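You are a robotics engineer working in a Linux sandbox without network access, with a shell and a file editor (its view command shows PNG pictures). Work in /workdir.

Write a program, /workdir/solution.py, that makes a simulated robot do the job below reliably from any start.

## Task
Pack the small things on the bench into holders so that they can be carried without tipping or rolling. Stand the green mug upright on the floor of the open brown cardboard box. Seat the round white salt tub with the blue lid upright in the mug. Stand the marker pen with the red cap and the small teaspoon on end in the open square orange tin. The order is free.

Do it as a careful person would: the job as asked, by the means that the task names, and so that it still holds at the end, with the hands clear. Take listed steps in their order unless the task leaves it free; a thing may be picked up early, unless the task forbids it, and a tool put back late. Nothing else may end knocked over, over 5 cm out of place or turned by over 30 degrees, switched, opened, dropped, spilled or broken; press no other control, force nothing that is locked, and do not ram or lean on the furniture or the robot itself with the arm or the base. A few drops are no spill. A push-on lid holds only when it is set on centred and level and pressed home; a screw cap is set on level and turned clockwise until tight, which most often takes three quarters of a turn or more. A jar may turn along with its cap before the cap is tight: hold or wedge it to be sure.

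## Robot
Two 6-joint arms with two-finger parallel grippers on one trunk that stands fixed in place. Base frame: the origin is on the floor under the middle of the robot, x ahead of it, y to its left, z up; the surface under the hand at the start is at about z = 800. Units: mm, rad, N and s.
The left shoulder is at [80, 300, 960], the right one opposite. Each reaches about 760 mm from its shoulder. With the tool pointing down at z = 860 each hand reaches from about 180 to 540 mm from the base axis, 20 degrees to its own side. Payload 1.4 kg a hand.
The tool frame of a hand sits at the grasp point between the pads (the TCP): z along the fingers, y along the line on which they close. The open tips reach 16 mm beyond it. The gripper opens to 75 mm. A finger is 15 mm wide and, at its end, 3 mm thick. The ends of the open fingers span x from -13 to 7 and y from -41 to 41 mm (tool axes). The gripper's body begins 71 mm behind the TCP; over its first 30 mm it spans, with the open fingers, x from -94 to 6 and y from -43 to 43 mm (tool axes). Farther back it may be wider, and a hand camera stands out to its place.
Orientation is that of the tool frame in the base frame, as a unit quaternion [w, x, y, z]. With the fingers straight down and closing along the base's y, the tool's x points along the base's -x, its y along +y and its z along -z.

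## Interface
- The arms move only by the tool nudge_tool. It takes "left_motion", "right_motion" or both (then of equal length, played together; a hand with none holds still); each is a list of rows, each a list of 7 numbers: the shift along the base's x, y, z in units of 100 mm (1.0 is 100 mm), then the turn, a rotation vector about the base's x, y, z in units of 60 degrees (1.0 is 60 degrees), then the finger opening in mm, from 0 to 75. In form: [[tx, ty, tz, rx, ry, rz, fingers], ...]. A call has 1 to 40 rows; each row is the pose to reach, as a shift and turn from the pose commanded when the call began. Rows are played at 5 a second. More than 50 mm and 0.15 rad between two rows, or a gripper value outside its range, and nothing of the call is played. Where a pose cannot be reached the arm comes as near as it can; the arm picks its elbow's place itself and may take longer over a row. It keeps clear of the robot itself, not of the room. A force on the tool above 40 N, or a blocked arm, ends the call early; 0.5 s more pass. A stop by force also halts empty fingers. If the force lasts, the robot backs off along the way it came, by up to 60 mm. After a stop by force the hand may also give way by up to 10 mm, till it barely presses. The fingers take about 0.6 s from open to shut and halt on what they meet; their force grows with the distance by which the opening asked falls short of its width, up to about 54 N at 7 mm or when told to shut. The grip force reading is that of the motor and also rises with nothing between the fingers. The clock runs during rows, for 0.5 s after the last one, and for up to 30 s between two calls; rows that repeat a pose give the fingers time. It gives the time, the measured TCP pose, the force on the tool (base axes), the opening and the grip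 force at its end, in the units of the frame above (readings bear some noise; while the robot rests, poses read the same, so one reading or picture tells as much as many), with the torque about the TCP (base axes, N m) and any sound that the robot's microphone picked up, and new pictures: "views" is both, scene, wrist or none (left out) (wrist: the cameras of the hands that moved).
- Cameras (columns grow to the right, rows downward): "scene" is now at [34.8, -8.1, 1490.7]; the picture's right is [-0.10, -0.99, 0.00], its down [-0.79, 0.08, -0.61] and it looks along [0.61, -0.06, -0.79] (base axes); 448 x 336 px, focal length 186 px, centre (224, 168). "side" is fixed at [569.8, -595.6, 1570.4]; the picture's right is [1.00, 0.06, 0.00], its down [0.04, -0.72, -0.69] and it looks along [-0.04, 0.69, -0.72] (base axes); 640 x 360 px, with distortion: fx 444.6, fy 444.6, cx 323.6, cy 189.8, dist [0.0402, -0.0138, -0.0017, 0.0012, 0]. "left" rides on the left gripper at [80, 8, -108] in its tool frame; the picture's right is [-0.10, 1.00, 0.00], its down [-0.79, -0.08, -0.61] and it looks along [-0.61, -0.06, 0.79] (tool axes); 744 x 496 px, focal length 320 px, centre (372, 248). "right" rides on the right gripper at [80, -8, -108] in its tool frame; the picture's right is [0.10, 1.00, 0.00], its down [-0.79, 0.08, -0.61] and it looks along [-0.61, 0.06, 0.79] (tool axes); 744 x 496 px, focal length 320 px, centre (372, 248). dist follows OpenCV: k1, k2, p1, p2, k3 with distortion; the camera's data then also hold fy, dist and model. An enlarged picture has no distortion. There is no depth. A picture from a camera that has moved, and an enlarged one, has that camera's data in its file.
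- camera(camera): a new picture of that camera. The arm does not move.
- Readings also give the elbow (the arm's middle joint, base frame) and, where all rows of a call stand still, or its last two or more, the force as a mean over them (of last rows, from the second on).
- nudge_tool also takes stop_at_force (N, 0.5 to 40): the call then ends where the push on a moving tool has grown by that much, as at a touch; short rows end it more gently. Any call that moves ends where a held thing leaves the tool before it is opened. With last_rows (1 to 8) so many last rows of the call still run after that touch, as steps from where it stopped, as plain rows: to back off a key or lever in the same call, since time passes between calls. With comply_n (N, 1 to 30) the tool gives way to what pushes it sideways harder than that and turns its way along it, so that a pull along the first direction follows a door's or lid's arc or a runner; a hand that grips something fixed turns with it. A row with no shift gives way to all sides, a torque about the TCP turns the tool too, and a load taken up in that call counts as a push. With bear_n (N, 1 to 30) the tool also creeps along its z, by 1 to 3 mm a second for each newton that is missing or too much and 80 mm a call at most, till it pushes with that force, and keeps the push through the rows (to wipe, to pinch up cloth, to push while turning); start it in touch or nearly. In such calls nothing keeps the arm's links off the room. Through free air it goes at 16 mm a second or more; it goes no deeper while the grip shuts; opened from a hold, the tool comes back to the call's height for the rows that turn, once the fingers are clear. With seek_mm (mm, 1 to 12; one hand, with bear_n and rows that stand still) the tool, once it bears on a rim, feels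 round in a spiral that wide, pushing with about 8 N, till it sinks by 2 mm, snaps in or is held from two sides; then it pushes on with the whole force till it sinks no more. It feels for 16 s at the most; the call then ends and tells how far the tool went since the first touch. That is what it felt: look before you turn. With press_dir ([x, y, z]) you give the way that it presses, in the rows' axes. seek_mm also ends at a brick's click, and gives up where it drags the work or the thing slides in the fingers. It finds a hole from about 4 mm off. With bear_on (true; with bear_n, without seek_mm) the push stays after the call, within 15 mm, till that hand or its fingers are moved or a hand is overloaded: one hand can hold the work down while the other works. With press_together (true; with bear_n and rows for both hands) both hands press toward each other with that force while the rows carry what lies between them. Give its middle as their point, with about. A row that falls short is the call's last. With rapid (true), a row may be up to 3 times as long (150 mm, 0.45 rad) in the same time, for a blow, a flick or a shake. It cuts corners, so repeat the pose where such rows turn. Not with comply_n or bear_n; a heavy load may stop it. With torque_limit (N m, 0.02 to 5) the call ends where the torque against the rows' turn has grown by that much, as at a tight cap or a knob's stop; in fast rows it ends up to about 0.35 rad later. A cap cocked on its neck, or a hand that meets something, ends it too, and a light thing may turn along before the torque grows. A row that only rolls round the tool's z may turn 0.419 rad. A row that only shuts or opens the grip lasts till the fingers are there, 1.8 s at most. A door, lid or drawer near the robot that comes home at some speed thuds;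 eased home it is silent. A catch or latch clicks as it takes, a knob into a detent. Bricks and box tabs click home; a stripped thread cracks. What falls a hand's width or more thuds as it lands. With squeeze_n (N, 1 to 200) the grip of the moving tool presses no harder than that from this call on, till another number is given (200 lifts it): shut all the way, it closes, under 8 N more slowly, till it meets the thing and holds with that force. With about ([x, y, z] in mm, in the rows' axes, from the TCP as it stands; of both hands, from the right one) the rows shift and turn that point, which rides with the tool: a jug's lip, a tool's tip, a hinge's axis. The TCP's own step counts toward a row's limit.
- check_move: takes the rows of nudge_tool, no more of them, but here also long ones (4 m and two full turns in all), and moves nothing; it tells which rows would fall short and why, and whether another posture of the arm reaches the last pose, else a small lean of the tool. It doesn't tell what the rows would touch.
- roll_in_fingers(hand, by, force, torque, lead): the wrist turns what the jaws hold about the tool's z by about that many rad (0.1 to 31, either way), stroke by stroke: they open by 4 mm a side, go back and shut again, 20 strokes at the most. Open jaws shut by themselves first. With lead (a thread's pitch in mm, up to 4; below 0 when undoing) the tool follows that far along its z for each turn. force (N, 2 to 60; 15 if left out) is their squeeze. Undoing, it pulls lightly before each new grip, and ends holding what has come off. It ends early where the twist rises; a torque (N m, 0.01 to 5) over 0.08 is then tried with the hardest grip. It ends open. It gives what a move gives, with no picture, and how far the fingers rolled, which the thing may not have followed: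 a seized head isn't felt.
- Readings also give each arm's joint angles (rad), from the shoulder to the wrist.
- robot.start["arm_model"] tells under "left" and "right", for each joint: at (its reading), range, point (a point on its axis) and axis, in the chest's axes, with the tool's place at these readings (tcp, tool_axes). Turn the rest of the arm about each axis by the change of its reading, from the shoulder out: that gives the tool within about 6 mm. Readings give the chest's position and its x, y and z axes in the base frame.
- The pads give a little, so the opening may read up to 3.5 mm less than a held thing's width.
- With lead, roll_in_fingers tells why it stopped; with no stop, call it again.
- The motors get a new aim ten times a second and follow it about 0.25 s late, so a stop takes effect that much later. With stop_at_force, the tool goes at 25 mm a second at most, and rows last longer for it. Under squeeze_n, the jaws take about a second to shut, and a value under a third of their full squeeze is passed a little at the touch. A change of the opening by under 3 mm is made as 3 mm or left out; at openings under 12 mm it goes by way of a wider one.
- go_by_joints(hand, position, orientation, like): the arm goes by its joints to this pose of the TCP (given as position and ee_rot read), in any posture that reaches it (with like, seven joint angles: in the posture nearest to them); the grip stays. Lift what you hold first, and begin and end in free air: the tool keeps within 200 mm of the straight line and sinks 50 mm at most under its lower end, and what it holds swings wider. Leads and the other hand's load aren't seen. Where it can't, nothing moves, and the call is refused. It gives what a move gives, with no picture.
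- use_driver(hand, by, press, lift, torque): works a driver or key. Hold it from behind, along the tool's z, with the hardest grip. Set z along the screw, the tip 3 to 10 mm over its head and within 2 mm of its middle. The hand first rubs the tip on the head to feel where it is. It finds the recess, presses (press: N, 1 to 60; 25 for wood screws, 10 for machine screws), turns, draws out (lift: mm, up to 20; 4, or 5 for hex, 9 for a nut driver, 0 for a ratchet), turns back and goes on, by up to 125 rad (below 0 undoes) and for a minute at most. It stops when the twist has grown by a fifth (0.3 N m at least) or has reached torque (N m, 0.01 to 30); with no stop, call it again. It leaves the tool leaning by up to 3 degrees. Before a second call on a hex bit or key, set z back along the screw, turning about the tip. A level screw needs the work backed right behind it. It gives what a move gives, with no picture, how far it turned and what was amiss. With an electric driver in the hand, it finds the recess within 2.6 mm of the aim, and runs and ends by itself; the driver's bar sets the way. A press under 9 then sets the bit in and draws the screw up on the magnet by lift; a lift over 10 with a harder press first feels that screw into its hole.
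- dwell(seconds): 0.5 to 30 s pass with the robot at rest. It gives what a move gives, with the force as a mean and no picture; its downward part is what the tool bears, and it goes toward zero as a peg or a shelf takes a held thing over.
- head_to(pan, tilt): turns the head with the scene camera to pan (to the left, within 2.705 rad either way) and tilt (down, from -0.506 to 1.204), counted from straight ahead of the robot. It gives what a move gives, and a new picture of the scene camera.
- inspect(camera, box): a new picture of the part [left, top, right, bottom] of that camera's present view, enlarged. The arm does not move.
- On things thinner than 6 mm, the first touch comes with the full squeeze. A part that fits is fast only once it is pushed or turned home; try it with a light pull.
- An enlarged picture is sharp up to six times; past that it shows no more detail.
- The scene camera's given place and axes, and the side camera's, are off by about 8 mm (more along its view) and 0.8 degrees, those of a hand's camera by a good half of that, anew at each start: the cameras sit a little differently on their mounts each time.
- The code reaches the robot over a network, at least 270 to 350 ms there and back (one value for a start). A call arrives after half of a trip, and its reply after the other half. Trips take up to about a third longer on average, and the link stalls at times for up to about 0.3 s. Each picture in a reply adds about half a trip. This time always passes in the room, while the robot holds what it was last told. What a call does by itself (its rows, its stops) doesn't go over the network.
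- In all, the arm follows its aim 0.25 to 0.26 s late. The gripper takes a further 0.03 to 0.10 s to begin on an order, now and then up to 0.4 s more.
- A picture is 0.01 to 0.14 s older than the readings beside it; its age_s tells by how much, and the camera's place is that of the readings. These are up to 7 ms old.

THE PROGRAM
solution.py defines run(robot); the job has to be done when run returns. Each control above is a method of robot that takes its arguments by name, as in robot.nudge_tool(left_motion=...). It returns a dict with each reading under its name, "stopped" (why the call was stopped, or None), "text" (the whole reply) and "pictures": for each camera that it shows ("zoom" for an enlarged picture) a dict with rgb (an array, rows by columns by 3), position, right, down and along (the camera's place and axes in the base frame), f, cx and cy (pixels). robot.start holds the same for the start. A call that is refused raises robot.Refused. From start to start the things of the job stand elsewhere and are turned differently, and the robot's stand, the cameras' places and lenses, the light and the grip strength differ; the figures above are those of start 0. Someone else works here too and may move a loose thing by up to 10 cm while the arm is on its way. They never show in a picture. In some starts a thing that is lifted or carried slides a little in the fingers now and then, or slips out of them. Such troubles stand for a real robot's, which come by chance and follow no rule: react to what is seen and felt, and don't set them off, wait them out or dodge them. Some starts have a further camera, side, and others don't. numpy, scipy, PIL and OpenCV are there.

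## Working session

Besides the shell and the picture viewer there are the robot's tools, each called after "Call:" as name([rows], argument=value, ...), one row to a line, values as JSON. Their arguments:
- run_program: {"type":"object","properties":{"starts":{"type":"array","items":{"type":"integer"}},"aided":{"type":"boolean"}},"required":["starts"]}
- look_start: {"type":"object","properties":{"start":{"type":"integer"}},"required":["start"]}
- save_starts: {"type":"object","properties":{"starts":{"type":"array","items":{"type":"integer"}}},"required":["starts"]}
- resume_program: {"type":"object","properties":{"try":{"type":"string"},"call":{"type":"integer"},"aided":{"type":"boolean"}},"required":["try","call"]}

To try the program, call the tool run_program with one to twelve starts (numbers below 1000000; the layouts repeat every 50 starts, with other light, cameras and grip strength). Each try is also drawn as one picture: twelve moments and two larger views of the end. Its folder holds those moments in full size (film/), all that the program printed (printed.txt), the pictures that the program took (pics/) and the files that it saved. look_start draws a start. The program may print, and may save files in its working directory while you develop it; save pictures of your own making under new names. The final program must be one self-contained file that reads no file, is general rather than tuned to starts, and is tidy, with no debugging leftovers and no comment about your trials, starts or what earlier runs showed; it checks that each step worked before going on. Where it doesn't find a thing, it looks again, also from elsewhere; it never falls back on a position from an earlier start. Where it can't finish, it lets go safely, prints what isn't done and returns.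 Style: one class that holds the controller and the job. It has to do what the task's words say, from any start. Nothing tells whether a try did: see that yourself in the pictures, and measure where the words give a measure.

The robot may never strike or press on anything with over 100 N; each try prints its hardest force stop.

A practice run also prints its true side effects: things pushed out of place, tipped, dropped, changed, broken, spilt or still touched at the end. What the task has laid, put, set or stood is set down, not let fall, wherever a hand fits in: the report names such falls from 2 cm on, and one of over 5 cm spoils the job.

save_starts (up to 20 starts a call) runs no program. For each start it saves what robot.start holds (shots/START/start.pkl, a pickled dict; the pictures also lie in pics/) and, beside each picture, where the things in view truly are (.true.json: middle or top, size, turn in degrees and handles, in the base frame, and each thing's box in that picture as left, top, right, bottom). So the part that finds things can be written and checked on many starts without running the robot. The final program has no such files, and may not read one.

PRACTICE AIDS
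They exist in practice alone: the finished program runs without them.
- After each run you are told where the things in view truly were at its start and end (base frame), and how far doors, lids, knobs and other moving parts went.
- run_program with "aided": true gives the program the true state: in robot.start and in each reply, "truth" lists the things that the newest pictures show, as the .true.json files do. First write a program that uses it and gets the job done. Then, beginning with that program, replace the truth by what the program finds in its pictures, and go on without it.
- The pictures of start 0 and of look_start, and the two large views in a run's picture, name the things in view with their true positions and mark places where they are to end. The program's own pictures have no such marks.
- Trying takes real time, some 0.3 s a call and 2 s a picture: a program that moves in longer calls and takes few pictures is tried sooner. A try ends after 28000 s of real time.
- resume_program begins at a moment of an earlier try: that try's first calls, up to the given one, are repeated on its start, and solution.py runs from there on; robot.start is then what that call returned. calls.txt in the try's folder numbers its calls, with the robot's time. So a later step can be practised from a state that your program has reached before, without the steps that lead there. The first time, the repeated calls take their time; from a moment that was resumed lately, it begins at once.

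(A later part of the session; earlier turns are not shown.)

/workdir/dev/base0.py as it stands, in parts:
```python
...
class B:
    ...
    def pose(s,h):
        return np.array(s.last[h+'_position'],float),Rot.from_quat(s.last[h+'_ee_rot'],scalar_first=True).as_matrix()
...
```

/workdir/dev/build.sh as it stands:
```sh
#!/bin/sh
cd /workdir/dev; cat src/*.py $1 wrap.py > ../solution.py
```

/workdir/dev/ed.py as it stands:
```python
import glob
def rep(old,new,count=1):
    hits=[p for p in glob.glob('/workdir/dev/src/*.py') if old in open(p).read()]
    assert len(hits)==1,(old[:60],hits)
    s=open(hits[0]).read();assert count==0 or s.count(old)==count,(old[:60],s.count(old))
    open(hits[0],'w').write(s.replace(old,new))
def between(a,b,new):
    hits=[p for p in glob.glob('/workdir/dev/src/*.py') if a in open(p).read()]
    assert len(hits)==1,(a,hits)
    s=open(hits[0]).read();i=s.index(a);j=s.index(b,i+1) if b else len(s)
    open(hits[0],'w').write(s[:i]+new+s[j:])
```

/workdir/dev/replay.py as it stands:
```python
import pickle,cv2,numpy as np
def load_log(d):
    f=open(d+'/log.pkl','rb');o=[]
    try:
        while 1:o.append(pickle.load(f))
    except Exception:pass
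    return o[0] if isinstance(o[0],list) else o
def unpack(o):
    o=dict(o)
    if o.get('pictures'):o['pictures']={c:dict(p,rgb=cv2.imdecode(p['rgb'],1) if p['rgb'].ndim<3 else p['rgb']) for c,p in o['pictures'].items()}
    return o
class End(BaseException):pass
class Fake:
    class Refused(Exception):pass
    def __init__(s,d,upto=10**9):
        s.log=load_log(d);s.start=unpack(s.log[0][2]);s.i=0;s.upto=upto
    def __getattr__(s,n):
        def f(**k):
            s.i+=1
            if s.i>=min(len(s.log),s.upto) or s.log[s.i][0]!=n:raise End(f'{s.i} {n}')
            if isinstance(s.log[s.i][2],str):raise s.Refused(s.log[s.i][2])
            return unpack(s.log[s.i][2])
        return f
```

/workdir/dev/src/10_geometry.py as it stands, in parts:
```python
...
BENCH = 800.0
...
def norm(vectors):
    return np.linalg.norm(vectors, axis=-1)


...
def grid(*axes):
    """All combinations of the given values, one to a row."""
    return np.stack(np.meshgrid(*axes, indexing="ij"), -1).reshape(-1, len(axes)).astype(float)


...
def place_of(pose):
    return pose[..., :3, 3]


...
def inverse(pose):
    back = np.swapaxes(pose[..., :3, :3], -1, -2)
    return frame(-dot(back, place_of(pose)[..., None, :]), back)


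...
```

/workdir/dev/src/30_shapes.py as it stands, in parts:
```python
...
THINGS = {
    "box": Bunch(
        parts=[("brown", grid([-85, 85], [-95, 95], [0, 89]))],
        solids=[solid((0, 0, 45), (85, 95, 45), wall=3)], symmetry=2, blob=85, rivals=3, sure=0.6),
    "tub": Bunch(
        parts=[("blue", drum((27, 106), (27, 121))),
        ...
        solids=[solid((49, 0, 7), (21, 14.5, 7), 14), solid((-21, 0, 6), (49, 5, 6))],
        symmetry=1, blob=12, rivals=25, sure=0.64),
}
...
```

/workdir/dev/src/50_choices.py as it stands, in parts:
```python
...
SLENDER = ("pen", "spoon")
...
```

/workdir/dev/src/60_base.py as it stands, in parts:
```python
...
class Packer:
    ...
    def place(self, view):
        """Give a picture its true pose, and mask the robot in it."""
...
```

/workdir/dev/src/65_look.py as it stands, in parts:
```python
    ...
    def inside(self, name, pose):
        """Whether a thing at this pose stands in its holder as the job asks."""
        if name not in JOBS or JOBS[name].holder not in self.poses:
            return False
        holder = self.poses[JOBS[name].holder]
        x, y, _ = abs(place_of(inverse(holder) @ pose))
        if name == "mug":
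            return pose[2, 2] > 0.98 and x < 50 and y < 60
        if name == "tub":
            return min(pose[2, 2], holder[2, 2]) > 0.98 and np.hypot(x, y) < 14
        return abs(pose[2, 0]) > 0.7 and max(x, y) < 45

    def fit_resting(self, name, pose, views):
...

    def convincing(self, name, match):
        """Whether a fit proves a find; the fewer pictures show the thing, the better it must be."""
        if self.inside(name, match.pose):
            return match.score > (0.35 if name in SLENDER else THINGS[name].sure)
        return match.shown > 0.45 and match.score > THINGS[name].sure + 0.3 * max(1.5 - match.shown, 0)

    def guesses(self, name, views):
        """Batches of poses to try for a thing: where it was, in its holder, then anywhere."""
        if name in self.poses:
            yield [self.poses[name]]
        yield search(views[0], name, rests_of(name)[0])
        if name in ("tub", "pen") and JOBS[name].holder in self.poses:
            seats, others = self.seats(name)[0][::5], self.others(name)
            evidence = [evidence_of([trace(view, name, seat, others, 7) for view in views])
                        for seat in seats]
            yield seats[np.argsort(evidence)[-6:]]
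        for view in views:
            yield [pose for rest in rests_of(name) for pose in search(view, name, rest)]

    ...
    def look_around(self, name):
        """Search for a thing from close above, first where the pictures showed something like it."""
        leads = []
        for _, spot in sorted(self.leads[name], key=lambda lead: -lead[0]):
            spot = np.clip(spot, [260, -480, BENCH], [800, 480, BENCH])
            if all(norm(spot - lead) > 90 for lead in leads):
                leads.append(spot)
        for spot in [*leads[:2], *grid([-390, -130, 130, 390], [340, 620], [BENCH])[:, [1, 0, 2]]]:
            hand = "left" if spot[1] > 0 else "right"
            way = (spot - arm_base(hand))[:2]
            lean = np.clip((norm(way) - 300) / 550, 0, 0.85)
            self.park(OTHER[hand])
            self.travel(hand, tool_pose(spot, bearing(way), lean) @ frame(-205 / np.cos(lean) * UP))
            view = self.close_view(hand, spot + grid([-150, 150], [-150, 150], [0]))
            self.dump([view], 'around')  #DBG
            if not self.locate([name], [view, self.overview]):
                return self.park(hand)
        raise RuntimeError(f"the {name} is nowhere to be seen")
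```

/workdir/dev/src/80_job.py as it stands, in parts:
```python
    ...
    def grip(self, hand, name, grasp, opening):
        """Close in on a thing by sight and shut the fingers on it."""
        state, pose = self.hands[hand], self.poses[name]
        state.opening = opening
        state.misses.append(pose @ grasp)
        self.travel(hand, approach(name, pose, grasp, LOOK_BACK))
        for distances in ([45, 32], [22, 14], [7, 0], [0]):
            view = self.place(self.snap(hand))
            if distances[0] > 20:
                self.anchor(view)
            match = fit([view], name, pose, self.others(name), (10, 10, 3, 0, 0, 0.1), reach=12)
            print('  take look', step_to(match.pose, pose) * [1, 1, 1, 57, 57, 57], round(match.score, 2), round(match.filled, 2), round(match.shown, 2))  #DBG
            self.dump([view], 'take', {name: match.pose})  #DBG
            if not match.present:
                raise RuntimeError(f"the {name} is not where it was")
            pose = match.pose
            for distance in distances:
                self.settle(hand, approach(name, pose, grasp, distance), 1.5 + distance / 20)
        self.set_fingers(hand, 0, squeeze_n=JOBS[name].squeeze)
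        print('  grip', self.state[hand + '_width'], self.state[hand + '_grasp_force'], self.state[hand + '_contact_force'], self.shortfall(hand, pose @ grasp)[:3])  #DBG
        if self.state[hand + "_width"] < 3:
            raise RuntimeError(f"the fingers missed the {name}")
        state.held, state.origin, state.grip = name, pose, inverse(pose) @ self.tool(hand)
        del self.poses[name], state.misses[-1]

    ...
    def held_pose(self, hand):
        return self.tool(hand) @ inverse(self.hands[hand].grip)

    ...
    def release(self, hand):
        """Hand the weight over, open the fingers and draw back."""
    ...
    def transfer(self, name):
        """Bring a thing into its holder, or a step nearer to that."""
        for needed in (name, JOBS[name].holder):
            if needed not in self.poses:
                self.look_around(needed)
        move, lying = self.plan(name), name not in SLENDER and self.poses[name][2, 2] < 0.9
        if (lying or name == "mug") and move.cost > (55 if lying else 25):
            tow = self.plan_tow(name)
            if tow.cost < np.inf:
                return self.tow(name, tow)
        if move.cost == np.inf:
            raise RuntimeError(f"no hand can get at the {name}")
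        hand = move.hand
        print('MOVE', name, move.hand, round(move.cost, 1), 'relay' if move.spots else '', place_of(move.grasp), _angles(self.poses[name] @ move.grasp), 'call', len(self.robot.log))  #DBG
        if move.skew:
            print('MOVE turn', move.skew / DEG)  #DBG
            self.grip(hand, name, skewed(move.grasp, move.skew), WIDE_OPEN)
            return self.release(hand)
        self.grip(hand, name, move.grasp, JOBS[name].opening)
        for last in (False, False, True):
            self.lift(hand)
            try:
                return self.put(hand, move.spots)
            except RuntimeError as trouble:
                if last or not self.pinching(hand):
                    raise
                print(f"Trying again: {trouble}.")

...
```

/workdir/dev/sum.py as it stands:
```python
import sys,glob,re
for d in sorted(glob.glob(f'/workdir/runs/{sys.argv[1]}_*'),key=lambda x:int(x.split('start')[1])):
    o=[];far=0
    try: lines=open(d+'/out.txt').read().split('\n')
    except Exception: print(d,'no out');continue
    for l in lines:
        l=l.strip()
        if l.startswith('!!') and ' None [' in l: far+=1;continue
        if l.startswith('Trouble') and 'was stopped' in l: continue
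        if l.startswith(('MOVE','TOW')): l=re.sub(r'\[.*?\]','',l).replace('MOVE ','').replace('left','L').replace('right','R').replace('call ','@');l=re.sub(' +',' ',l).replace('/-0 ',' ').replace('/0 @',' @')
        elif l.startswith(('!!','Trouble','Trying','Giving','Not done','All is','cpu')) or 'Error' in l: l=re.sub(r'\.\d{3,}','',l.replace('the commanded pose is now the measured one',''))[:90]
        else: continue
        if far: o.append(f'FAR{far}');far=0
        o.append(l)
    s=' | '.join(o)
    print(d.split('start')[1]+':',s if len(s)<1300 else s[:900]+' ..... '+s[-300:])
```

View /tmp/m.jpg

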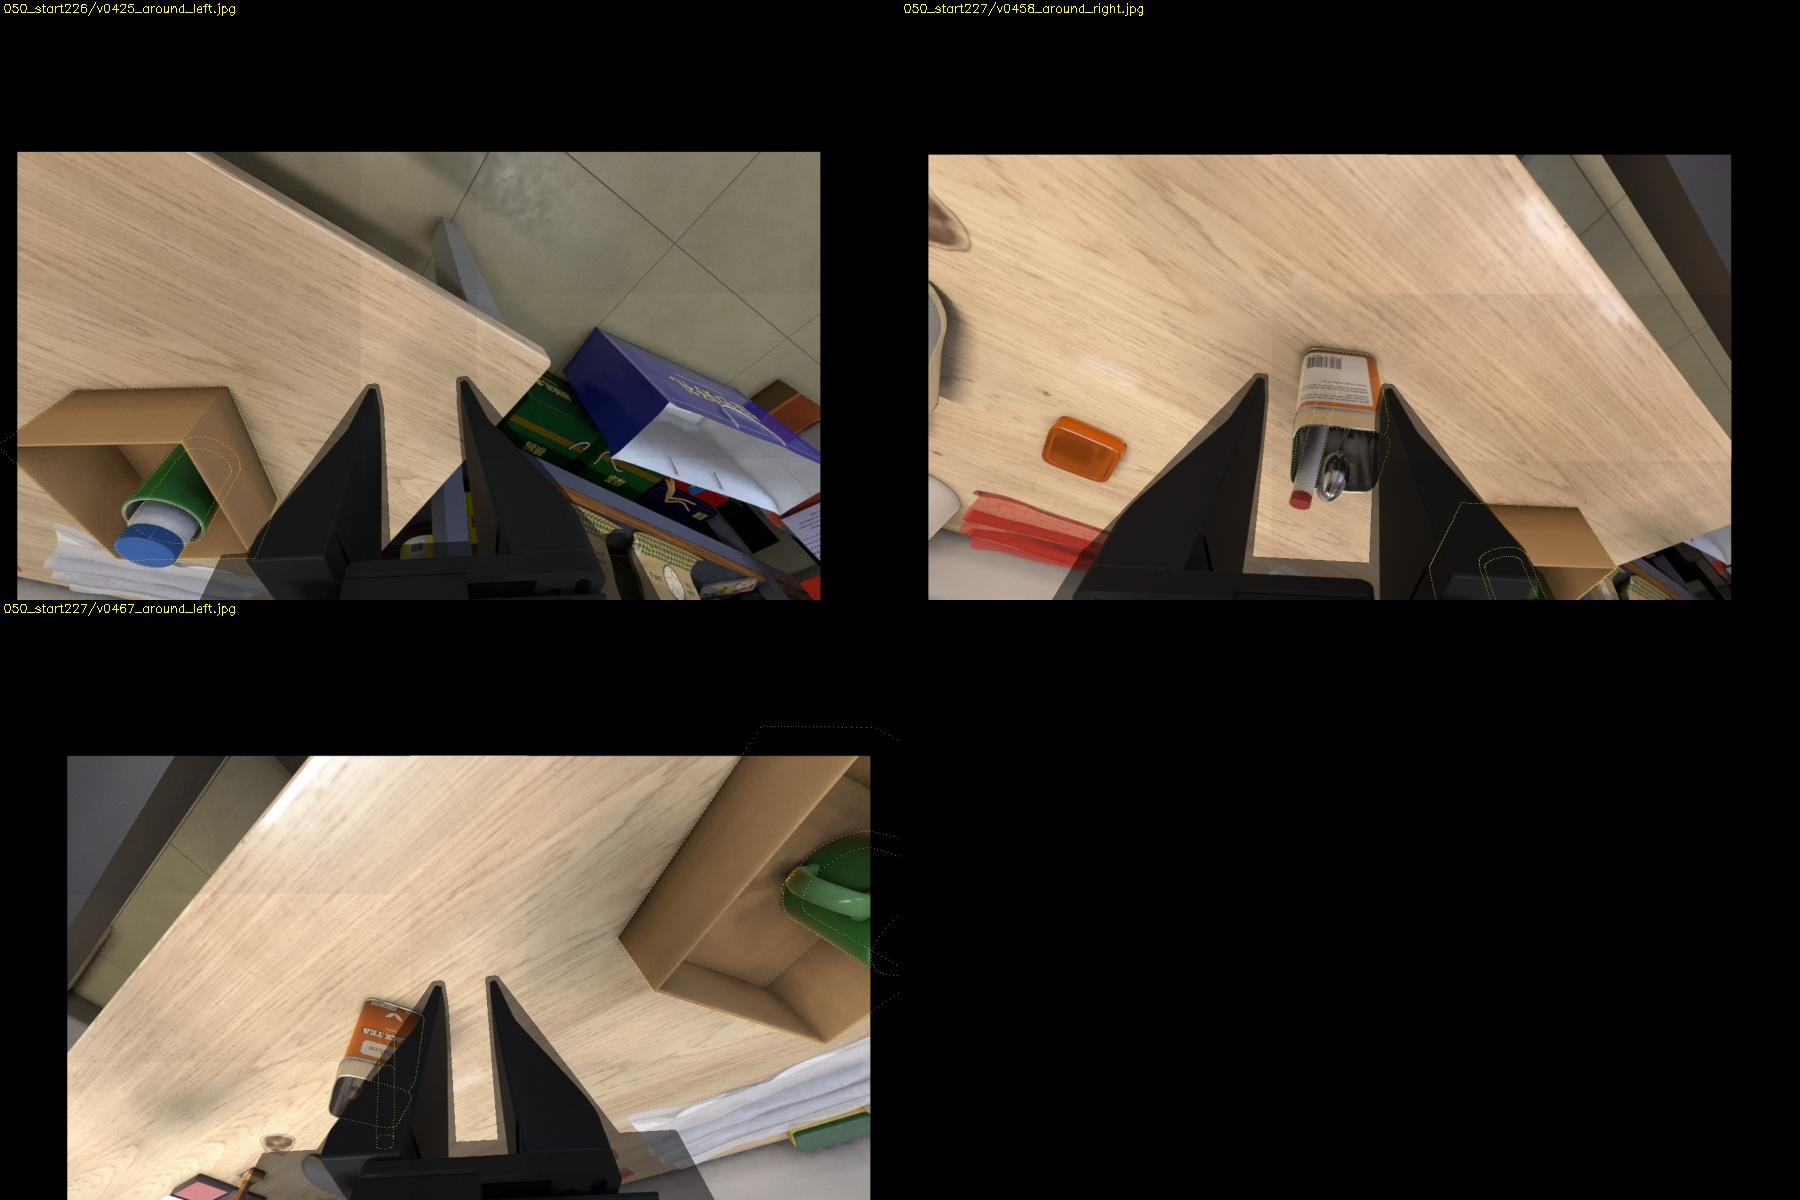

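```bash
cd /workdir/dev && cat > /tmp/sl.py <<'E'
import glob,re,collections
C=collections.Counter()
for f in sorted(glob.glob('/workdir/runs/*/out.txt')):
    run=f.split('/')[3]
    L=[l for l in open(f).read().split('\n') if not l.startswith('  locate')]
    mv=None
    for i,l in enumerate(L):
        if l.startswith(('MOVE','TOW')): mv=l
        if l.startswith('!!') and 'held thing left' in l and mv:
            prev=L[i-1].split()
            st=' '.join(prev[:2]) if prev[0] in('in','put') else prev[0]
            C[mv.split()[1],st]+=1
            if st not in('grip','put cost'): print(run,mv[:40],'|',L[i-1][:90],'|',l[:30])
for k in sorted(C): print(k,C[k])
E
python /tmp/sl.py; cat drops.py | head -30
```

```text
023_start13 MOVE spoon right 13.3 relay [-56.5   0.  | Trouble: the spoon does not show in the hand. | !! 393 stopped in row 6 (right
035_start104 MOVE spoon left 7.7  [56.2  0.  16.5] -1 |     lower [-0.8  0.2  0.7 -0.1 -0.1 -0.1] 5.0 5.2 [-0.4, -1.3, 2.5] | !! 285 stopped in row 2 (left 
037_start116 MOVE spoon right 9.7  [56.2  0.  17.1] 3 |   take look [ 0.2  0.5  1.   0.   0.  -0.9] 0.65 0.81 1.0 | !! 482 stopped in row 1 (right
045_start209 MOVE tub left 6.4  [  0.   0. 108.] 87/- | Trying again: the tub is caught on its way down. | !! 320 stopped in row 7 (left 
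050_start227 MOVE spoon left 7.5  [53.5  0.  16.5] -1 |     lower [ -0.3  -1.  -39.8  -0.1  -0.1   0. ] 11.0 12.9 [0.5, -1.9, 1.5] | !! 416 stopped in row 2 (left 
('lay', 'grip') 2
('lay', 'put cost') 2
('mug', 'grip') 8
('mug', 'put cost') 4
('pen', 'grip') 3
('pen', 'put cost') 4
('spoon', 'Trouble:') 1
('spoon', 'grip') 9
('spoon', 'lower') 2
('spoon', 'put cost') 10
('spoon', 'take') 1
('tub', 'Trying') 1
('tub', 'grip') 9
('tub', 'put cost') 3
import glob,re,numpy as np
from replay import load_log
for f in sorted(glob.glob('/workdir/runs/0*/out.txt')):
    n=int(f.split('/')[3][:3])
    if n<18 or not glob.glob(f[:-7]+"log.pkl"): continue
    L=open(f).read().split('\n');cur=None;log=None
    for i,l in enumerate(L):
        if l.startswith(('MOVE','TOW')): cur=l
        if l.startswith('!!') and 'left the tool' in l and cur and cur.split()[1] in("mug","tub","pen","spoon"):
            log=log or load_log(f[:-8]);c=int(l.split()[1]);h=cur.split()[2];nm=cur.split()[1]
            g=max(j for j in range(c+1) if 'squeeze_n' in log[j][1])
            a,b=(np.array(log[j][2][h+'_position']) for j in (g,c))
            after=[k for k in L[i:i+14] if k.startswith('  locate '+nm)]
            end=[]
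            for k in L[i+1:]:
                if k.startswith(('MOVE','TOW')) or 'no hand' in k: break
                if k.startswith('  locate '+nm): end=re.findall(r'array\(\[(.*?)\]',k)[:1]
            print(f.split('/')[3],nm,'relay' if 'relay' in cur else '',cur.split()[-3],'from',a.round(),'moved',(b-a).round(),'calls',c-g,'end',end)
```

```bash
cd /workdir/dev && python - <<'E'
from ed import *
between('''    def convincing(self, name, match):''','''    def guesses(''','''    def convincing(self, name, match):
        """Whether a fit proves a find; the fewer pictures show the thing, the better it must be.

        Many a bright edge resembles the spoon, so that needs more proof at a new place.
        """
        if self.inside(name, match.pose):
            return match.score > (0.35 if name in SLENDER else THINGS[name].sure)
        stayed = name in self.poses and norm(place_of(match.pose - self.poses[name])) < 12
        doubt = 0.3 * max(1.5 - match.shown, 0) + (0.1 if name == "spoon" and not stayed else 0)
        return match.shown > 0.45 and match.score > THINGS[name].sure + doubt

''')
rep('rivals=25, sure=0.64','rivals=25, sure=0.61')
rep('''        x, y, _ = abs(place_of(inverse(holder) @ pose))''','''        x, y, z = abs(place_of(inverse(holder) @ pose))''')
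rep('''        return abs(pose[2, 0]) > 0.7 and max(x, y) < 45
''','''        return abs(pose[2, 0]) > 0.7 and max(x, y) < 45 and z < 160
''')
rep('''                return self.release(hand)
            state.held, state.load = None, 0.0
''','''                return self.release(hand)
            if state.held in SLENDER and self.inside(state.held, self.held_pose(hand)):
                self.poses[state.held] = self.held_pose(hand)
            state.held, state.load = None, 0.0
''')
rep('''            if not match.present:
                raise RuntimeError(f"the {name} is not where it was")
''','''            if not match.present:
                del self.poses[name]
                raise RuntimeError(f"the {name} is not where it was")
''')
rep('''        for spot in [*leads[:2], *grid([-390, -130, 130, 390], [340, 620], [BENCH])[:, [1, 0, 2]]]:
''','''        for spot in [*leads[:2], *grid([340, 620], [-390, -130, 130, 390], [BENCH])]:
''')
E
grep -n "def plan\b" -A14 src/70_plan.py | head -20; sed -n '/def transfer/,/def let_go/p' src/80_job.py | head -12
```

```text
92:    def plan(self, name):
93-        """A move straight into the holder, or else to a spot from which that is easy."""
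94-        seats = self.seats(name)
95-        direct = self.best_move(name, *seats)
96-        spots, costs = self.free_spots(name)
97-        if direct.cost < 12 or not len(spots):
98-            return direct
99-        costs = costs + self.onward_costs(name, spots, *seats, most=40)
100-        relay = self.best_move(name, spots, costs + 4)
101-        relay.spots = spots, costs
102-        return direct if direct.cost <= relay.cost else relay
103-
104-    def plan_tow(self, name):
105-        """The hand, grasp and pull that bring a round thing within easy reach; a lying one may turn."""
106-        pose, options = self.poses[name], []
    def transfer(self, name):
        """Bring a thing into its holder, or a step nearer to that."""
        for needed in (name, JOBS[name].holder):
            if needed not in self.poses:
                self.look_around(needed)
        move, lying = self.plan(name), name not in SLENDER and self.poses[name][2, 2] < 0.9
        if (lying or name == "mug") and move.cost > (55 if lying else 25):
            tow = self.plan_tow(name)
            if tow.cost < np.inf:
                return self.tow(name, tow)
        if move.cost == np.inf:
            raise RuntimeError(f"no hand can get at the {name}")
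```

```bash
cd /workdir/dev && python - <<'E'
from ed import *
rep('''                del self.poses[name]
                raise''','''                raise''')
E
./build.sh; cat src/*.py | grep -v '#DBG$' | awk 'length>104' | head; diff -r /tmp/src_048 src | head -120
```

```text
diff -r /tmp/src_048/30_shapes.py src/30_shapes.py
70c70
<         symmetry=1, blob=12, rivals=25, sure=0.66),
---
>         symmetry=1, blob=12, rivals=25, sure=0.61),
diff -r /tmp/src_048/60_base.py src/60_base.py
7c7
< MOST_TRIES = 12
---
> MOST_TRIES = 16
23c23
<         self.poses = {}
---
>         self.poses, self.leads = {}, {}
diff -r /tmp/src_048/65_look.py src/65_look.py
8c8
<         x, y, _ = abs(place_of(inverse(holder) @ pose))
---
>         x, y, z = abs(place_of(inverse(holder) @ pose))
13c13
<         return abs(pose[2, 0]) > 0.7 and max(x, y) < 45
---
>         return abs(pose[2, 0]) > 0.7 and max(x, y) < 45 and z < 160
33a34,37
>         """Whether a fit proves a find; the fewer pictures show the thing, the better it must be.
> 
>         Many a bright edge resembles the spoon, so that needs more proof at a new place.
>         """
36c40,42
<         return match.score > THINGS[name].sure and match.shown > 0.45
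---
>         stayed = name in self.poses and norm(place_of(match.pose - self.poses[name])) < 12
>         doubt = 0.3 * max(1.5 - match.shown, 0) + (0.1 if name == "spoon" and not stayed else 0)
>         return match.shown > 0.45 and match.score > THINGS[name].sure + doubt
54a61
>             self.leads[name] = []
57a65
>                 self.leads[name] += [(match.score, place_of(match.pose)) for match in matches]
88,96c96,111
<         """Search for a thing with the hand cameras from above the bench."""
<         for hand, side in SIDE.items():
<             for x, y, yaw, lean in ((400, 330, 0, 15), (380, 80, -45, 15), (580, 300, 0, 42),
<                                     (550, 70, -25, 42)):
<                 self.travel(hand, tool_pose([x, side * y, BENCH + 205], side * yaw * DEG, lean * DEG))
<                 if not self.locate([name], [self.place(self.snap(hand))]):
<                     self.park(hand)
<                     return
<             self.park(hand)
---
>         """Search for a thing from close above, first where the pictures showed something like it."""
>         leads = []
>         for _, spot in sorted(self.leads[name], key=lambda lead: -lead[0]):
>             spot = np.clip(spot, [260, -480, BENCH], [800, 480, BENCH])
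>             if all(norm(spot - lead) > 90 for lead in leads):
>                 leads.append(spot)
>         for spot in [*leads[:2], *grid([340, 620], [-390, -130, 130, 390], [BENCH])]:
>             hand = "left" if spot[1] > 0 else "right"
>             way = (spot - arm_base(hand))[:2]
>             lean = np.clip((norm(way) - 300) / 550, 0, 0.85)
>             self.park(OTHER[hand])
>             self.travel(hand, tool_pose(spot, bearing(way), lean) @ frame(-205 / np.cos(lean) * UP))
>             view = self.close_view(hand, spot + grid([-150, 150], [-150, 150], [0]))
>             self.dump([view], 'around')  #DBG
>             if not self.locate([name], [view, self.overview]):
>                 return self.park(hand)
diff -r /tmp/src_048/80_job.py src/80_job.py
89c89,90
<         costs = costs + self.handling_costs(hand, name, goals, state.grip[None])[:, 0]
---
>         hovering = shifted(goals, 3 * UP) if spots else goals
>         costs = costs + self.handling_costs(hand, name, hovering, state.grip[None])[:, 0]
176a178,179
>             if state.held in SLENDER and self.inside(state.held, self.held_pose(hand)):
>                 self.poses[state.held] = self.held_pose(hand)
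```

Call:
run_program(starts=[236,237,238,239,250,251,252,253,272])

```text
start 236: the program ran to its end; ended at 504 s after 378 calls; force stops 0; side effects: none; picture: runs/051_start236/film.png
truly, at the start (base frame, mm): mug middle [685.0, -81.0, 847.0], turned 33.0 degrees; bag box top [646.0, 326.0, 804.0], turned -84.0 degrees; salt tub middle [370.0, 113.0, 861.0], turned -164.0 degrees; marker pen middle [462.0, 20.0, 809.0], turned -31.0 degrees; black tea tin middle [514.0, -196.0, 856.0], turned -24.0 degrees; teaspoon middle [394.0, -109.0, 807.0], turned 86.0 degrees; box for folded bags middle [646.0, 326.0, 845.0], turned -84.0 degrees; rubber stamp middle [580.0, -540.0, 839.0], turned -90.0 degrees; left packing bench drawer middle [573.0, 138.0, 672.0], slid to 0.0 (shut 0.0, open 620.0); flour scoop middle [710.0, -395.0, 821.0], turned 0.0 degrees; lid middle [730.0, -230.0, 809.0], turned -90.0 degrees; right packing bench drawer middle [573.0, -578.0, 672.0], slid to 0.0 (shut 0.0, open 620.0); ink pad middle [590.0, -670.0, 808.0], turned -90.0 degrees
truly, at the end (base frame, mm): mug middle [603.0, 335.0, 851.0], turned 125.0 degrees; bag box top [646.0, 326.0, 804.0], turned -84.0 degrees; salt tub middle [616.0, 319.0, 872.0], turned -139.0 degrees; marker pen middle [495.0, -201.0, 870.0], turned 23.0 degrees; black tea tin middle [514.0, -196.0, 856.0], turned -24.0 degrees; teaspoon middle [516.0, -190.0, 864.0], turned -170.0 degrees; rubber stamp middle [580.0, -540.0, 839.0], turned -90.0 degrees; box for folded bags middle [646.0, 326.0, 845.0], turned -84.0 degrees
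truly, parts that move: left packing bench drawer slides from 0 (shut) to 620 (open) mm: 0 at the start, 0 to 0 on the way, 0 at the end; right packing bench drawer slides from 0 (shut) to 620 (open) mm: 0 at the start, 0 to 0 on the way, 0 at the end; price checker switch turns from -7 (shut) to 7 (open) degrees: -7 at the start, -7 to -7 on the way, -7 at the end

start 237: the program ran to its end; ended at 551 s after 421 calls; force stops 0; side effects: none; picture: runs/051_start237/film.png
truly, at the start (base frame, mm): mug middle [722.0, -147.0, 847.0], turned -105.0 degrees; bag box top [652.0, 105.0, 804.0], turned 61.0 degrees; salt tub middle [391.0, 85.0, 861.0], turned -178.0 degrees; marker pen middle [320.0, 43.0, 809.0], turned 93.0 degrees; black tea tin middle [534.0, -150.0, 856.0], turned -114.0 degrees; teaspoon middle [462.0, -294.0, 807.0], turned 148.0 degrees; box for folded bags middle [652.0, 105.0, 845.0], turned 61.0 degrees; rubber stamp middle [630.0, -590.0, 839.0], turned -90.0 degrees; left packing bench drawer middle [623.0, 88.0, 672.0], slid to 0.0 (shut 0.0, open 620.0); flour scoop middle [760.0, -445.0, 821.0], turned 0.0 degrees; lid middle [780.0, -280.0, 809.0], turned -90.0 degrees; right packing bench drawer middle [623.0, -628.0, 672.0], slid to 0.0 (shut 0.0, open 620.0)
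truly, at the end (base frame, mm): mug middle [630.0, 111.0, 851.0], turned -79.0 degrees; bag box top [652.0, 105.0, 804.0], turned 61.0 degrees; salt tub middle [630.0, 128.0, 872.0], turned -158.0 degrees; marker pen middle [610.0, -92.0, 872.0], turned 28.0 degrees; black tea tin middle [589.0, -100.0, 856.0], turned -111.0 degrees; teaspoon middle [568.0, -108.0, 872.0], turned -157.0 degrees
truly, parts that move: left packing bench drawer slides from 0 (shut) to 620 (open) mm: 0 at the start, 0 to 0 on the way, 0 at the end; right packing bench drawer slides from 0 (shut) to 620 (open) mm: 0 at the start, 0 to 0 on the way, 0 at the end; price checker switch turns from -7 (shut) to 7 (open) degrees: -7 at the start, -7 to -7 on the way, -7 at the end

start 238: the program ran to its end; ended at 562 s after 414 calls; force stops 0; side effects: none; picture: runs/051_start238/film.png
truly, at the start (base frame, mm): mug middle [686.0, -175.0, 847.0], turned -13.0 degrees; bag box top [685.0, 101.0, 804.0], turned 143.0 degrees; salt tub middle [319.0, 190.0, 861.0], turned -81.0 degrees; marker pen middle [342.0, 17.0, 809.0], turned -140.0 degrees; black tea tin middle [364.0, -119.0, 856.0], turned 11.0 degrees; teaspoon middle [365.0, -275.0, 807.0], turned 110.0 degrees; lid middle [730.0, -280.0, 809.0], turned -90.0 degrees; flour scoop middle [710.0, -445.0, 821.0], turned 0.0 degrees; rubber stamp middle [580.0, -590.0, 839.0], turned -90.0 degrees; left packing bench drawer middle [573.0, 88.0, 672.0], slid to 0.0 (shut 0.0, open 620.0); box for folded bags middle [685.0, 101.0, 845.0], turned 143.0 degrees
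truly, at the end (base frame, mm): mug middle [680.0, 105.0, 851.0], turned -19.0 degrees; bag box top [685.0, 101.0, 804.0], turned 143.0 degrees; salt tub middle [666.0, 109.0, 872.0], turned -41.0 degrees; marker pen middle [384.0, -133.0, 871.0], turned 149.0 degrees; black tea tin middle [364.0, -120.0, 856.0], turned 10.0 degrees; teaspoon middle [341.0, -122.0, 872.0], turned -163.0 degrees; rubber stamp middle [580.0, -590.0, 839.0], turned -90.0 degrees
truly, parts that move: left packing bench drawer slides from 0 (shut) to 620 (open) mm: 0 at the start, 0 to 0 on the way, 0 at the end; price checker switch turns from -7 (shut) to 7 (open) degrees: -7 at the start, -7 to -7 on the way, -7 at the end; right packing bench drawer slides from 0 (shut) to 620 (open) mm: 0 at the start, 0 to 0 on the way, 0 at the end

start 239: the program ran to its end; ended at 522 s after 423 calls; force stops 0; side effects: none; picture: runs/051_start239/film.png
truly, at the start (base frame, mm): mug middle [680.0, 30.0, 847.0], turned -108.0 degrees; bag box top [698.0, 281.0, 804.0], turned 12.0 degrees; salt tub middle [388.0, 97.0, 861.0], turned -98.0 degrees; marker pen middle [551.0, 9.0, 809.0], turned 99.0 degrees; black tea tin middle [444.0, -101.0, 856.0], turned -152.0 degrees; teaspoon middle [490.0, -260.0, 807.0], turned 91.0 degrees; box for folded bags middle [698.0, 281.0, 845.0], turned 12.0 degrees; rubber stamp middle [630.0, -540.0, 839.0], turned -90.0 degrees; left packing bench drawer middle [623.0, 138.0, 672.0], slid to 0.0 (shut 0.0, open 620.0); flour scoop middle [760.0, -395.0, 821.0], turned 0.0 degrees; lid middle [780.0, -230.0, 809.0], turned -90.0 degrees; right packing bench drawer middle [623.0, -578.0, 672.0], slid to 0.0 (shut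 0.0, open 620.0); ink pad middle [640.0, -670.0, 808.0], turned -90.0 degrees
truly, at the end (base frame, mm): mug middle [708.0, 277.0, 851.0], turned -51.0 degrees; bag box top [698.0, 281.0, 804.0], turned 12.0 degrees; salt tub middle [699.0, 291.0, 872.0], turned -68.0 degrees; marker pen middle [463.0, -108.0, 871.0], turned -13.0 degrees; black tea tin middle [445.0, -101.0, 856.0], turned -152.0 degrees; teaspoon middle [431.0, -83.0, 872.0], turned 125.0 degrees; rubber stamp middle [630.0, -540.0, 839.0], turned -90.0 degrees
truly, parts that move: left packing bench drawer slides from 0 (shut) to 620 (open) mm: 0 at the start, 0 to 0 on the way, 0 at the end; right packing bench drawer slides from 0 (shut) to 620 (open) mm: 0 at the start, 0 to 0 on the way, 0 at the end; spray bottle trigger turns from 0 (shut) to 20 (open) degrees: -0 at the start, -0 to -0 on the way, -0 at the end

start 250: the program ran to its end; ended at 554 s after 436 calls; force stops 0; side effects: none; picture: runs/051_start250/film.png
truly, at the start (base frame, mm): mug middle [713.0, -25.0, 847.0], turned 79.0 degrees; bag box top [719.0, 260.0, 804.0], turned -63.0 degrees; salt tub middle [417.0, 206.0, 861.0], turned 164.0 degrees; marker pen middle [508.0, 200.0, 809.0], turned 112.0 degrees; black tea tin middle [438.0, -27.0, 856.0], turned 5.0 degrees; teaspoon middle [620.0, -196.0, 807.0], turned -168.0 degrees; box for folded bags middle [719.0, 260.0, 845.0], turned -63.0 degrees; rubber stamp middle [680.0, -490.0, 839.0], turned -90.0 degrees; left packing bench drawer middle [673.0, 188.0, 672.0], slid to 0.0 (shut 0.0, open 620.0); flour scoop middle [810.0, -345.0, 821.0], turned 0.0 degrees; right packing bench drawer middle [673.0, -528.0,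 672.0], slid to 0.0 (shut 0.0, open 620.0); ink pad middle [690.0, -620.0, 808.0], turned -90.0 degrees
truly, at the end (base frame, mm): mug middle [720.0, 272.0, 851.0], turned 81.0 degrees; bag box top [719.0, 260.0, 804.0], turned -63.0 degrees; salt tub middle [721.0, 255.0, 872.0], turned -178.0 degrees; marker pen middle [457.0, -41.0, 872.0], turned 140.0 degrees; black tea tin middle [438.0, -27.0, 856.0], turned 5.0 degrees; teaspoon middle [414.0, -29.0, 873.0], turned -171.0 degrees
truly, parts that move: left packing bench drawer slides from 0 (shut) to 620 (open) mm: 0 at the start, 0 to 0 on the way, 0 at the end; right packing bench drawer slides from 0 (shut) to 620 (open) mm: 0 at the start, 0 to 0 on the way, 0 at the end

start 251: the program ran to its end; ended at 407 s after 317 calls; force stops 0; side effects: none; picture: runs/051_start251/film.png
truly, at the start (base frame, mm): mug middle [590.0, -24.0, 847.0], turned 139.0 degrees; bag box top [579.0, 283.0, 804.0], turned -167.0 degrees; salt tub middle [409.0, 190.0, 861.0], turned 130.0 degrees; marker pen middle [407.0, 55.0, 809.0], turned -137.0 degrees; black tea tin middle [479.0, -209.0, 856.0], turned 165.0 degrees; teaspoon middle [368.0, -256.0, 807.0], turned 116.0 degrees; box for folded bags middle [579.0, 283.0, 845.0], turned -167.0 degrees; rubber stamp middle [580.0, -540.0, 839.0], turned -90.0 degrees; left packing bench drawer middle [573.0, 138.0, 672.0], slid to 0.0 (shut 0.0, open 620.0); flour scoop middle [710.0, -395.0, 821.0], turned 0.0 degrees; lid middle [730.0, -230.0, 809.0], turned -90.0 degrees; ink pad middle [590.0, -670.0, 808.0], turned -90.0 degrees
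truly, at the end (base frame, mm): mug middle [588.0, 288.0, 851.0], turned 177.0 degrees; bag box top [579.0, 283.0, 804.0], turned -167.0 degrees; salt tub middle [608.0, 285.0, 872.0], turned 149.0 degrees; marker pen middle [489.0, -229.0, 871.0], turned -62.0 degrees; black tea tin middle [479.0, -209.0, 856.0], turned 165.0 degrees; teaspoon middle [456.0, -201.0, 872.0], turned 169.0 degrees; box for folded bags middle [579.0, 283.0, 845.0], turned -167.0 degrees; rubber stamp middle [580.0, -540.0, 839.0], turned -90.0 degrees
truly, parts that move: left packing bench drawer slides from 0 (shut) to 620 (open) mm: 0 at the start, 0 to 0 on the way, 0 at the end; price checker switch turns from -7 (shut) to 7 (open) degrees: -7 at the start, -7 to -7 on the way, -7 at the end; right packing bench drawer slides from 0 (shut) to 620 (open) mm: 0 at the start, 0 to 0 on the way, 0 at the end

start 252: the program ran to its end; ended at 540 s after 389 calls; force stops 0; side effects: none; picture: runs/051_start252/film.png
truly, at the start (base frame, mm): mug middle [722.0, -10.0, 847.0], turned -39.0 degrees; bag box top [748.0, 195.0, 804.0], turned -92.0 degrees; salt tub middle [384.0, 176.0, 861.0], turned 99.0 degrees; marker pen middle [546.0, 74.0, 809.0], turned 43.0 degrees; black tea tin middle [498.0, -88.0, 856.0], turned -171.0 degrees; teaspoon middle [401.0, -301.0, 807.0], turned 13.0 degrees; box for folded bags middle [748.0, 195.0, 845.0], turned -92.0 degrees; rubber stamp middle [680.0, -590.0, 839.0], turned -90.0 degrees; left packing bench drawer middle [673.0, 88.0, 672.0], slid to 0.0 (shut 0.0, open 620.0); flour scoop middle [810.0, -445.0, 821.0], turned 0.0 degrees; lid middle [830.0, -280.0, 809.0], turned -90.0 degrees
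truly, at the end (base frame, mm): mug middle [726.0, 206.0, 851.0], turned -34.0 degrees; bag box top [748.0, 195.0, 804.0], turned -92.0 degrees; salt tub middle [713.0, 216.0, 872.0], turned 95.0 degrees; marker pen middle [483.0, -74.0, 871.0], turned -29.0 degrees; black tea tin middle [498.0, -88.0, 856.0], turned -171.0 degrees; teaspoon middle [486.0, -108.0, 872.0], turned -132.0 degrees
truly, parts that move: left packing bench drawer slides from 0 (shut) to 620 (open) mm: 0 at the start, 0 to 0 on the way, 0 at the end; right packing bench drawer slides from 0 (shut) to 620 (open) mm: 0 at the start, 0 to 0 on the way, 0 at the end

start 253: the program ran to its end; ended at 541 s after 404 calls; force stops 0; side effects: none; picture: runs/051_start253/film.png
truly, at the start (base frame, mm): mug middle [763.0, -5.0, 847.0], turned -154.0 degrees; bag box top [590.0, 336.0, 804.0], turned 74.0 degrees; salt tub middle [412.0, 265.0, 861.0], turned 122.0 degrees; marker pen middle [396.0, 27.0, 809.0], turned -42.0 degrees; black tea tin middle [540.0, -98.0, 856.0], turned 117.0 degrees; teaspoon middle [457.0, -234.0, 807.0], turned -37.0 degrees; box for folded bags middle [590.0, 336.0, 845.0], turned 74.0 degrees; rubber stamp middle [680.0, -490.0, 839.0], turned -90.0 degrees; right packing bench drawer middle [673.0, -528.0, 672.0], slid to 0.0 (shut 0.0, open 620.0); flour scoop middle [810.0, -345.0, 821.0], turned 0.0 degrees; ink pad middle [690.0, -620.0, 808.0], turned -90.0 degrees; left packing bench drawer middle [673.0, 188.0, 672.0], slid to 0.0 (shut 0.0, open 620.0)
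truly, at the end (base frame, mm): mug middle [605.0, 321.0, 851.0], turned -60.0 degrees; bag box top [590.0, 336.0, 804.0], turned 74.0 degrees; salt tub middle [599.0, 337.0, 872.0], turned 134.0 degrees; marker pen middle [561.0, -104.0, 872.0], turned 157.0 degrees; black tea tin middle [540.0, -98.0, 856.0], turned 117.0 degrees; teaspoon middle [520.0, -108.0, 872.0], turned -152.0 degrees; box for folded bags middle [590.0, 336.0, 845.0], turned 74.0 degrees
truly, parts that move: right packing bench drawer slides from 0 (shut) to 620 (open) mm: 0 at the start, 0 to 0 on the way, 0 at the end; left packing bench drawer slides from 0 (shut) to 620 (open) mm: 0 at the start, 0 to 0 on the way, 0 at the end

start 272: the program ran to its end; ended at 496 s after 352 calls; force stops 0; side effects: none; picture: runs/051_start272/film.png
truly, at the start (base frame, mm): mug middle [646.0, 16.0, 847.0], turned -18.0 degrees; bag box top [541.0, 232.0, 804.0], turned -111.0 degrees; salt tub middle [314.0, 165.0, 861.0], turned -31.0 degrees; marker pen middle [390.0, 37.0, 809.0], turned 143.0 degrees; black tea tin middle [374.0, -152.0, 856.0], turned -74.0 degrees; teaspoon middle [359.0, -242.0, 807.0], turned -176.0 degrees; box for folded bags middle [541.0, 232.0, 845.0], turned -111.0 degrees; rubber stamp middle [530.0, -540.0, 839.0], turned -90.0 degrees; flour scoop middle [660.0, -395.0, 821.0], turned 0.0 degrees; lid middle [680.0, -230.0, 809.0], turned -90.0 degrees; ink pad middle [540.0, -670.0, 808.0], turned -90.0 degrees; cereal bowl middle [730.0, -560.0, 834.0], turned -90.0 degrees
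truly, at the end (base frame, mm): mug middle [533.0, 257.0, 851.0], turned 5.0 degrees; bag box top [541.0, 232.0, 804.0], turned -111.0 degrees; salt tub middle [519.0, 256.0, 872.0], turned -12.0 degrees; marker pen middle [391.0, -162.0, 871.0], turned 167.0 degrees; black tea tin middle [374.0, -152.0, 856.0], turned -74.0 degrees; teaspoon middle [368.0, -131.0, 872.0], turned 112.0 degrees; box for folded bags middle [541.0, 232.0, 845.0], turned -111.0 degrees; rubber stamp middle [530.0, -540.0, 839.0], turned -90.0 degrees; flour scoop middle [660.0, -395.0, 821.0], turned 0.0 degrees; ink pad middle [540.0, -670.0, 808.0], turned -90.0 degrees
truly, parts that move: price checker switch turns from -7 (shut) to 7 (open) degrees: -7 at the start, -7 to -7 on the way, -7 at the end
```

```bash
cd /workdir/dev && python sum.py 051 2>&1 | cut -c1-700; sed -n '/MOVE spoon/,$p' ../runs/051_start236/out.txt | sed 's/np.float64//g; s/array//g' | cut -c1-170 | tail -40
```

```text
236: mug R 9.4 relay 9/58 @58 | mug L 0.4 -30/40 @118 | tub L 5.9 -22/70 @180 | pen R 7.3 148/-14 @234 | spoon R 15.1 86/-7 @299 | All is packed. | cpu 57 MB 395
237: mug R 15.1 relay 30/66 @74 | mug L 1.0 -22/50 @123 | FAR1 | tub L 5.8 -39/70 @188 | pen R 6.0 92/7 @239 | spoon R 14.0 relay -32/-7 @297 | spoon R 9.3 90/-14 @346 | All is packed. | cpu 62 MB 384
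238: mug R 8.5 relay 22/50 @57 | mug L 2.3 -41/58 @112 | FAR1 | tub L 8.0 -59/62 @174 | pen L 6.7 39/7 @235 | spoon R 20.3 relay -70/-14 @291 | spoon R 13.2 -104/-28 @339 | All is packed. | cpu 64 MB 390
239: mug L 2.3 -13/58 @58 | FAR1 | tub L 5.7 -32/70 @128 | pen L 13.5 relay -82/35 @182 | Trouble: the pen is not where it was. | pen L 18.9 92/-28 @220 | spoon R 18.5 relay 91/28 @293 | spoon L 10.3 61/-7 @344 | All is packed. | cpu 66 MB 392
250: mug R 15.4 relay 44/66 @68 | mug L 2.4 -32/50 @127 | tub L 6.4 -20/62 @194 | pen L 6.1 -68/7 @252 | spoon R 16.3 relay 13/14 @307 | spoon R 9.2 105/-7 @360 | FAR1 | All is packed. | cpu 70 MB 404
251: mug L 1.1 -46/50 @58 | tub L 6.5 -18/62 @118 | pen L 6.9 -137/7 @175 | spoon R 10.7 117/-28 @235 | All is packed. | cpu 50 MB 392
252: TOW mug L -4.9 -30/72 @56 | mug L 6.3 -35/66 @93 | tub L 6.2 -5/70 @151 | pen R 14.5 relay 42/28 @202 | pen L 6.8 -120/-14 @259 | spoon R 18.4 12/-7 @314 | All is packed. | cpu 59 MB 389
253: TOW mug L 14.8 -18/69 @58 | mug L 2.3 -11/58 @100 | tub L 6.4 -9/62 @164 | pen R 7.9 137/7 @220 | spoon R 14.6 relay -38/7 @277 | spoon R 7.2 76/-14 @330 | All is packed. | cpu 59 MB 392
272: mug L 0.8 -33/50 @58 | tub L 7.4 -24/54 @118 | pen L 5.9 -37/7 @170 | spoon R 41.6 relay 5/0 @230 | spoon L 11.5 -104/-7 @277 | All is packed. | cpu 63 MB 392
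  take look [-0.1  0.7  0.   0.   0.   0.2] 0.94 0.97 0.78
  take look [ 0.2 -0.6  0.1  0.   0.  -0.1] 0.97 0.96 0.76
  take look [ 0.5 -0.7 -0.2  0.   0.  -0.3] 0.96 0.98 0.74
  grip 27.7 36.0 [1.0, 1.9, 0.9] [1.2 0.2 0.9]
  in hand [-0.   0.9 -0.4  0.1 -1.6 -0.8] 0.94 0.98 [(0.58)] 27.4
  put cost 14.606356449500385
  holder [ 0.3  0.   0.   0.   0.  -1.2] 0.75 [(0.64), (0.73)] [([-0. , -0.1]), ([-1.1, -0.5])]
  in hand [ 1.1  0.2 -0.  -0.1 -0.8  0.2] 0.0 1.0 [(0.48), (0.6), (0.57)] 27.4
    lower [  -0.8    0.1 -139.5   -0.2    0.1    0. ] 11.0 9.6 [0.0, -0.3, 2.2]
    lower [  -0.4   -0.2 -127.1   -0.2   -0.1    0. ] 11.0 12.4 [-0.4, -0.1, 2.2]
    lower [  -0.4   -0.2 -115.5   -0.3   -0.1    0.1] 11.0 11.6 [0.6, 0.0, 2.9]
    lower [   0.4   -0.2 -104.2    0.1    0.2   -0.1] 11.0 11.3 [-0.2, 0.7, 2.6]
    lower [ -0.5   0.1 -93.7   0.   -0.   -0. ] 11.0 10.5 [-0.1, 1.2, 1.1]
    lower [  0.2   0.6 -81.7   0.1   0.   -0.1] 11.0 12.0 [-0.9, 0.6, 3.0]
    lower [  0.5   0.1 -70.9   0.1   0.1  -0.1] 11.0 10.8 [-0.6, -0.1, 2.6]
    lower [ -0.8  -0.2 -59.3   0.1   0.1  -0.1] 11.0 11.6 [0.0, 0.5, 2.4]
    lower [  0.2   1.2 -49.7   0.   -0.1   0.3] 11.0 9.6 [-0.6, -0.8, 3.3]
    lower [  0.5   0.  -38.    0.1  -0.1   0.4] 11.0 11.7 [0.7, 0.0, 2.0]
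    lower [ -0.   -0.6 -28.    0.2  -0.3   0. ] 11.0 10.0 [-1.9, 0.5, 4.5]
    lower [ -0.2  -1.  -16.9  -0.    0.2  -0.2] 11.0 11.1 [-0.2, 0.2, 2.5]
    lower [ 0.2  0.  -6.7  0.1  0.2 -0.1] 8.5 10.2 [-2.7, -0.1, 4.6]
    lower [-0.1 -0.3 -2.8  0.1 -0.1 -0.1] 5.0 3.9 [0.0, 0.2, 2.5]
    lower [-0.1 -0.1  2.1  0.1  0.1 -0.1] 5.0 4.9 [1.5, 0.8, 2.6]
    lower [-0.2  0.2  6.3 -0.2  0.1  0. ] 5.0 4.2 [1.4, 0.8, -0.2]
    lower [-1.1  0.5  7.2 -0.4  0.8  0.2] 5.0 0.9 [-0.3, 1.1, 4.4]
    lower [-1.5 -0.4  7.4 -0.4  1.3  0.1] 5.0 0.2 [-2.0, -0.6, 3.9]
  unloaded [ 510.3 -202.4  922. ]
  locate box [(([650.4, 320.5, 800. ]), 96, (0.84), (2.52))]
  locate tub [(([619.6, 314. , 811. ]), 32, (0.82), (1.49))]
  locate tin [(([ 515.1, -200.6,  800. ]), 66, (0.79), (2.67))]
  locate mug [(([618. , 315.9, 804. ]), 123, (0.88), (1.18))]
  locate pen [(([ 500.9, -202.6,  872.6]), 37, (0.65), (0.85))]
  locate spoon [(([ 524.3, -201.3,  869.2]), -154, (0.0), (0.96))]
  locate spoon [(([ 524.5, -198.1,  869.1]), 132, (0.0), (0.93))]
  locate spoon [(([241.1, 161.7, 800. ]), -91, (0.56), (2.0)), (([239.9,  76.6, 800. ]), 91, (0.53), (2.31))]
  locate spoon [(([241.1, 161.7, 800. ]), -91, (0.56), (2.0)), (([239.9,  76.6, 800. ]), 91, (0.53), (2.31))]
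  locate spoon [(([ 489.3, -182.7,  815. ]), -80, (0.28), (1.54)), (([ 672.6, -460. ,  800. ]), 134, (0.25), (1.97))]
  locate spoon [(([241. , 140.4, 800. ]), 89, (0.55), (2.0)), (([236.6,  51.4, 815. ]), -95, (0.39), (2.55))]
All is packed.
cpu 57.953645720999994 MB 395
```

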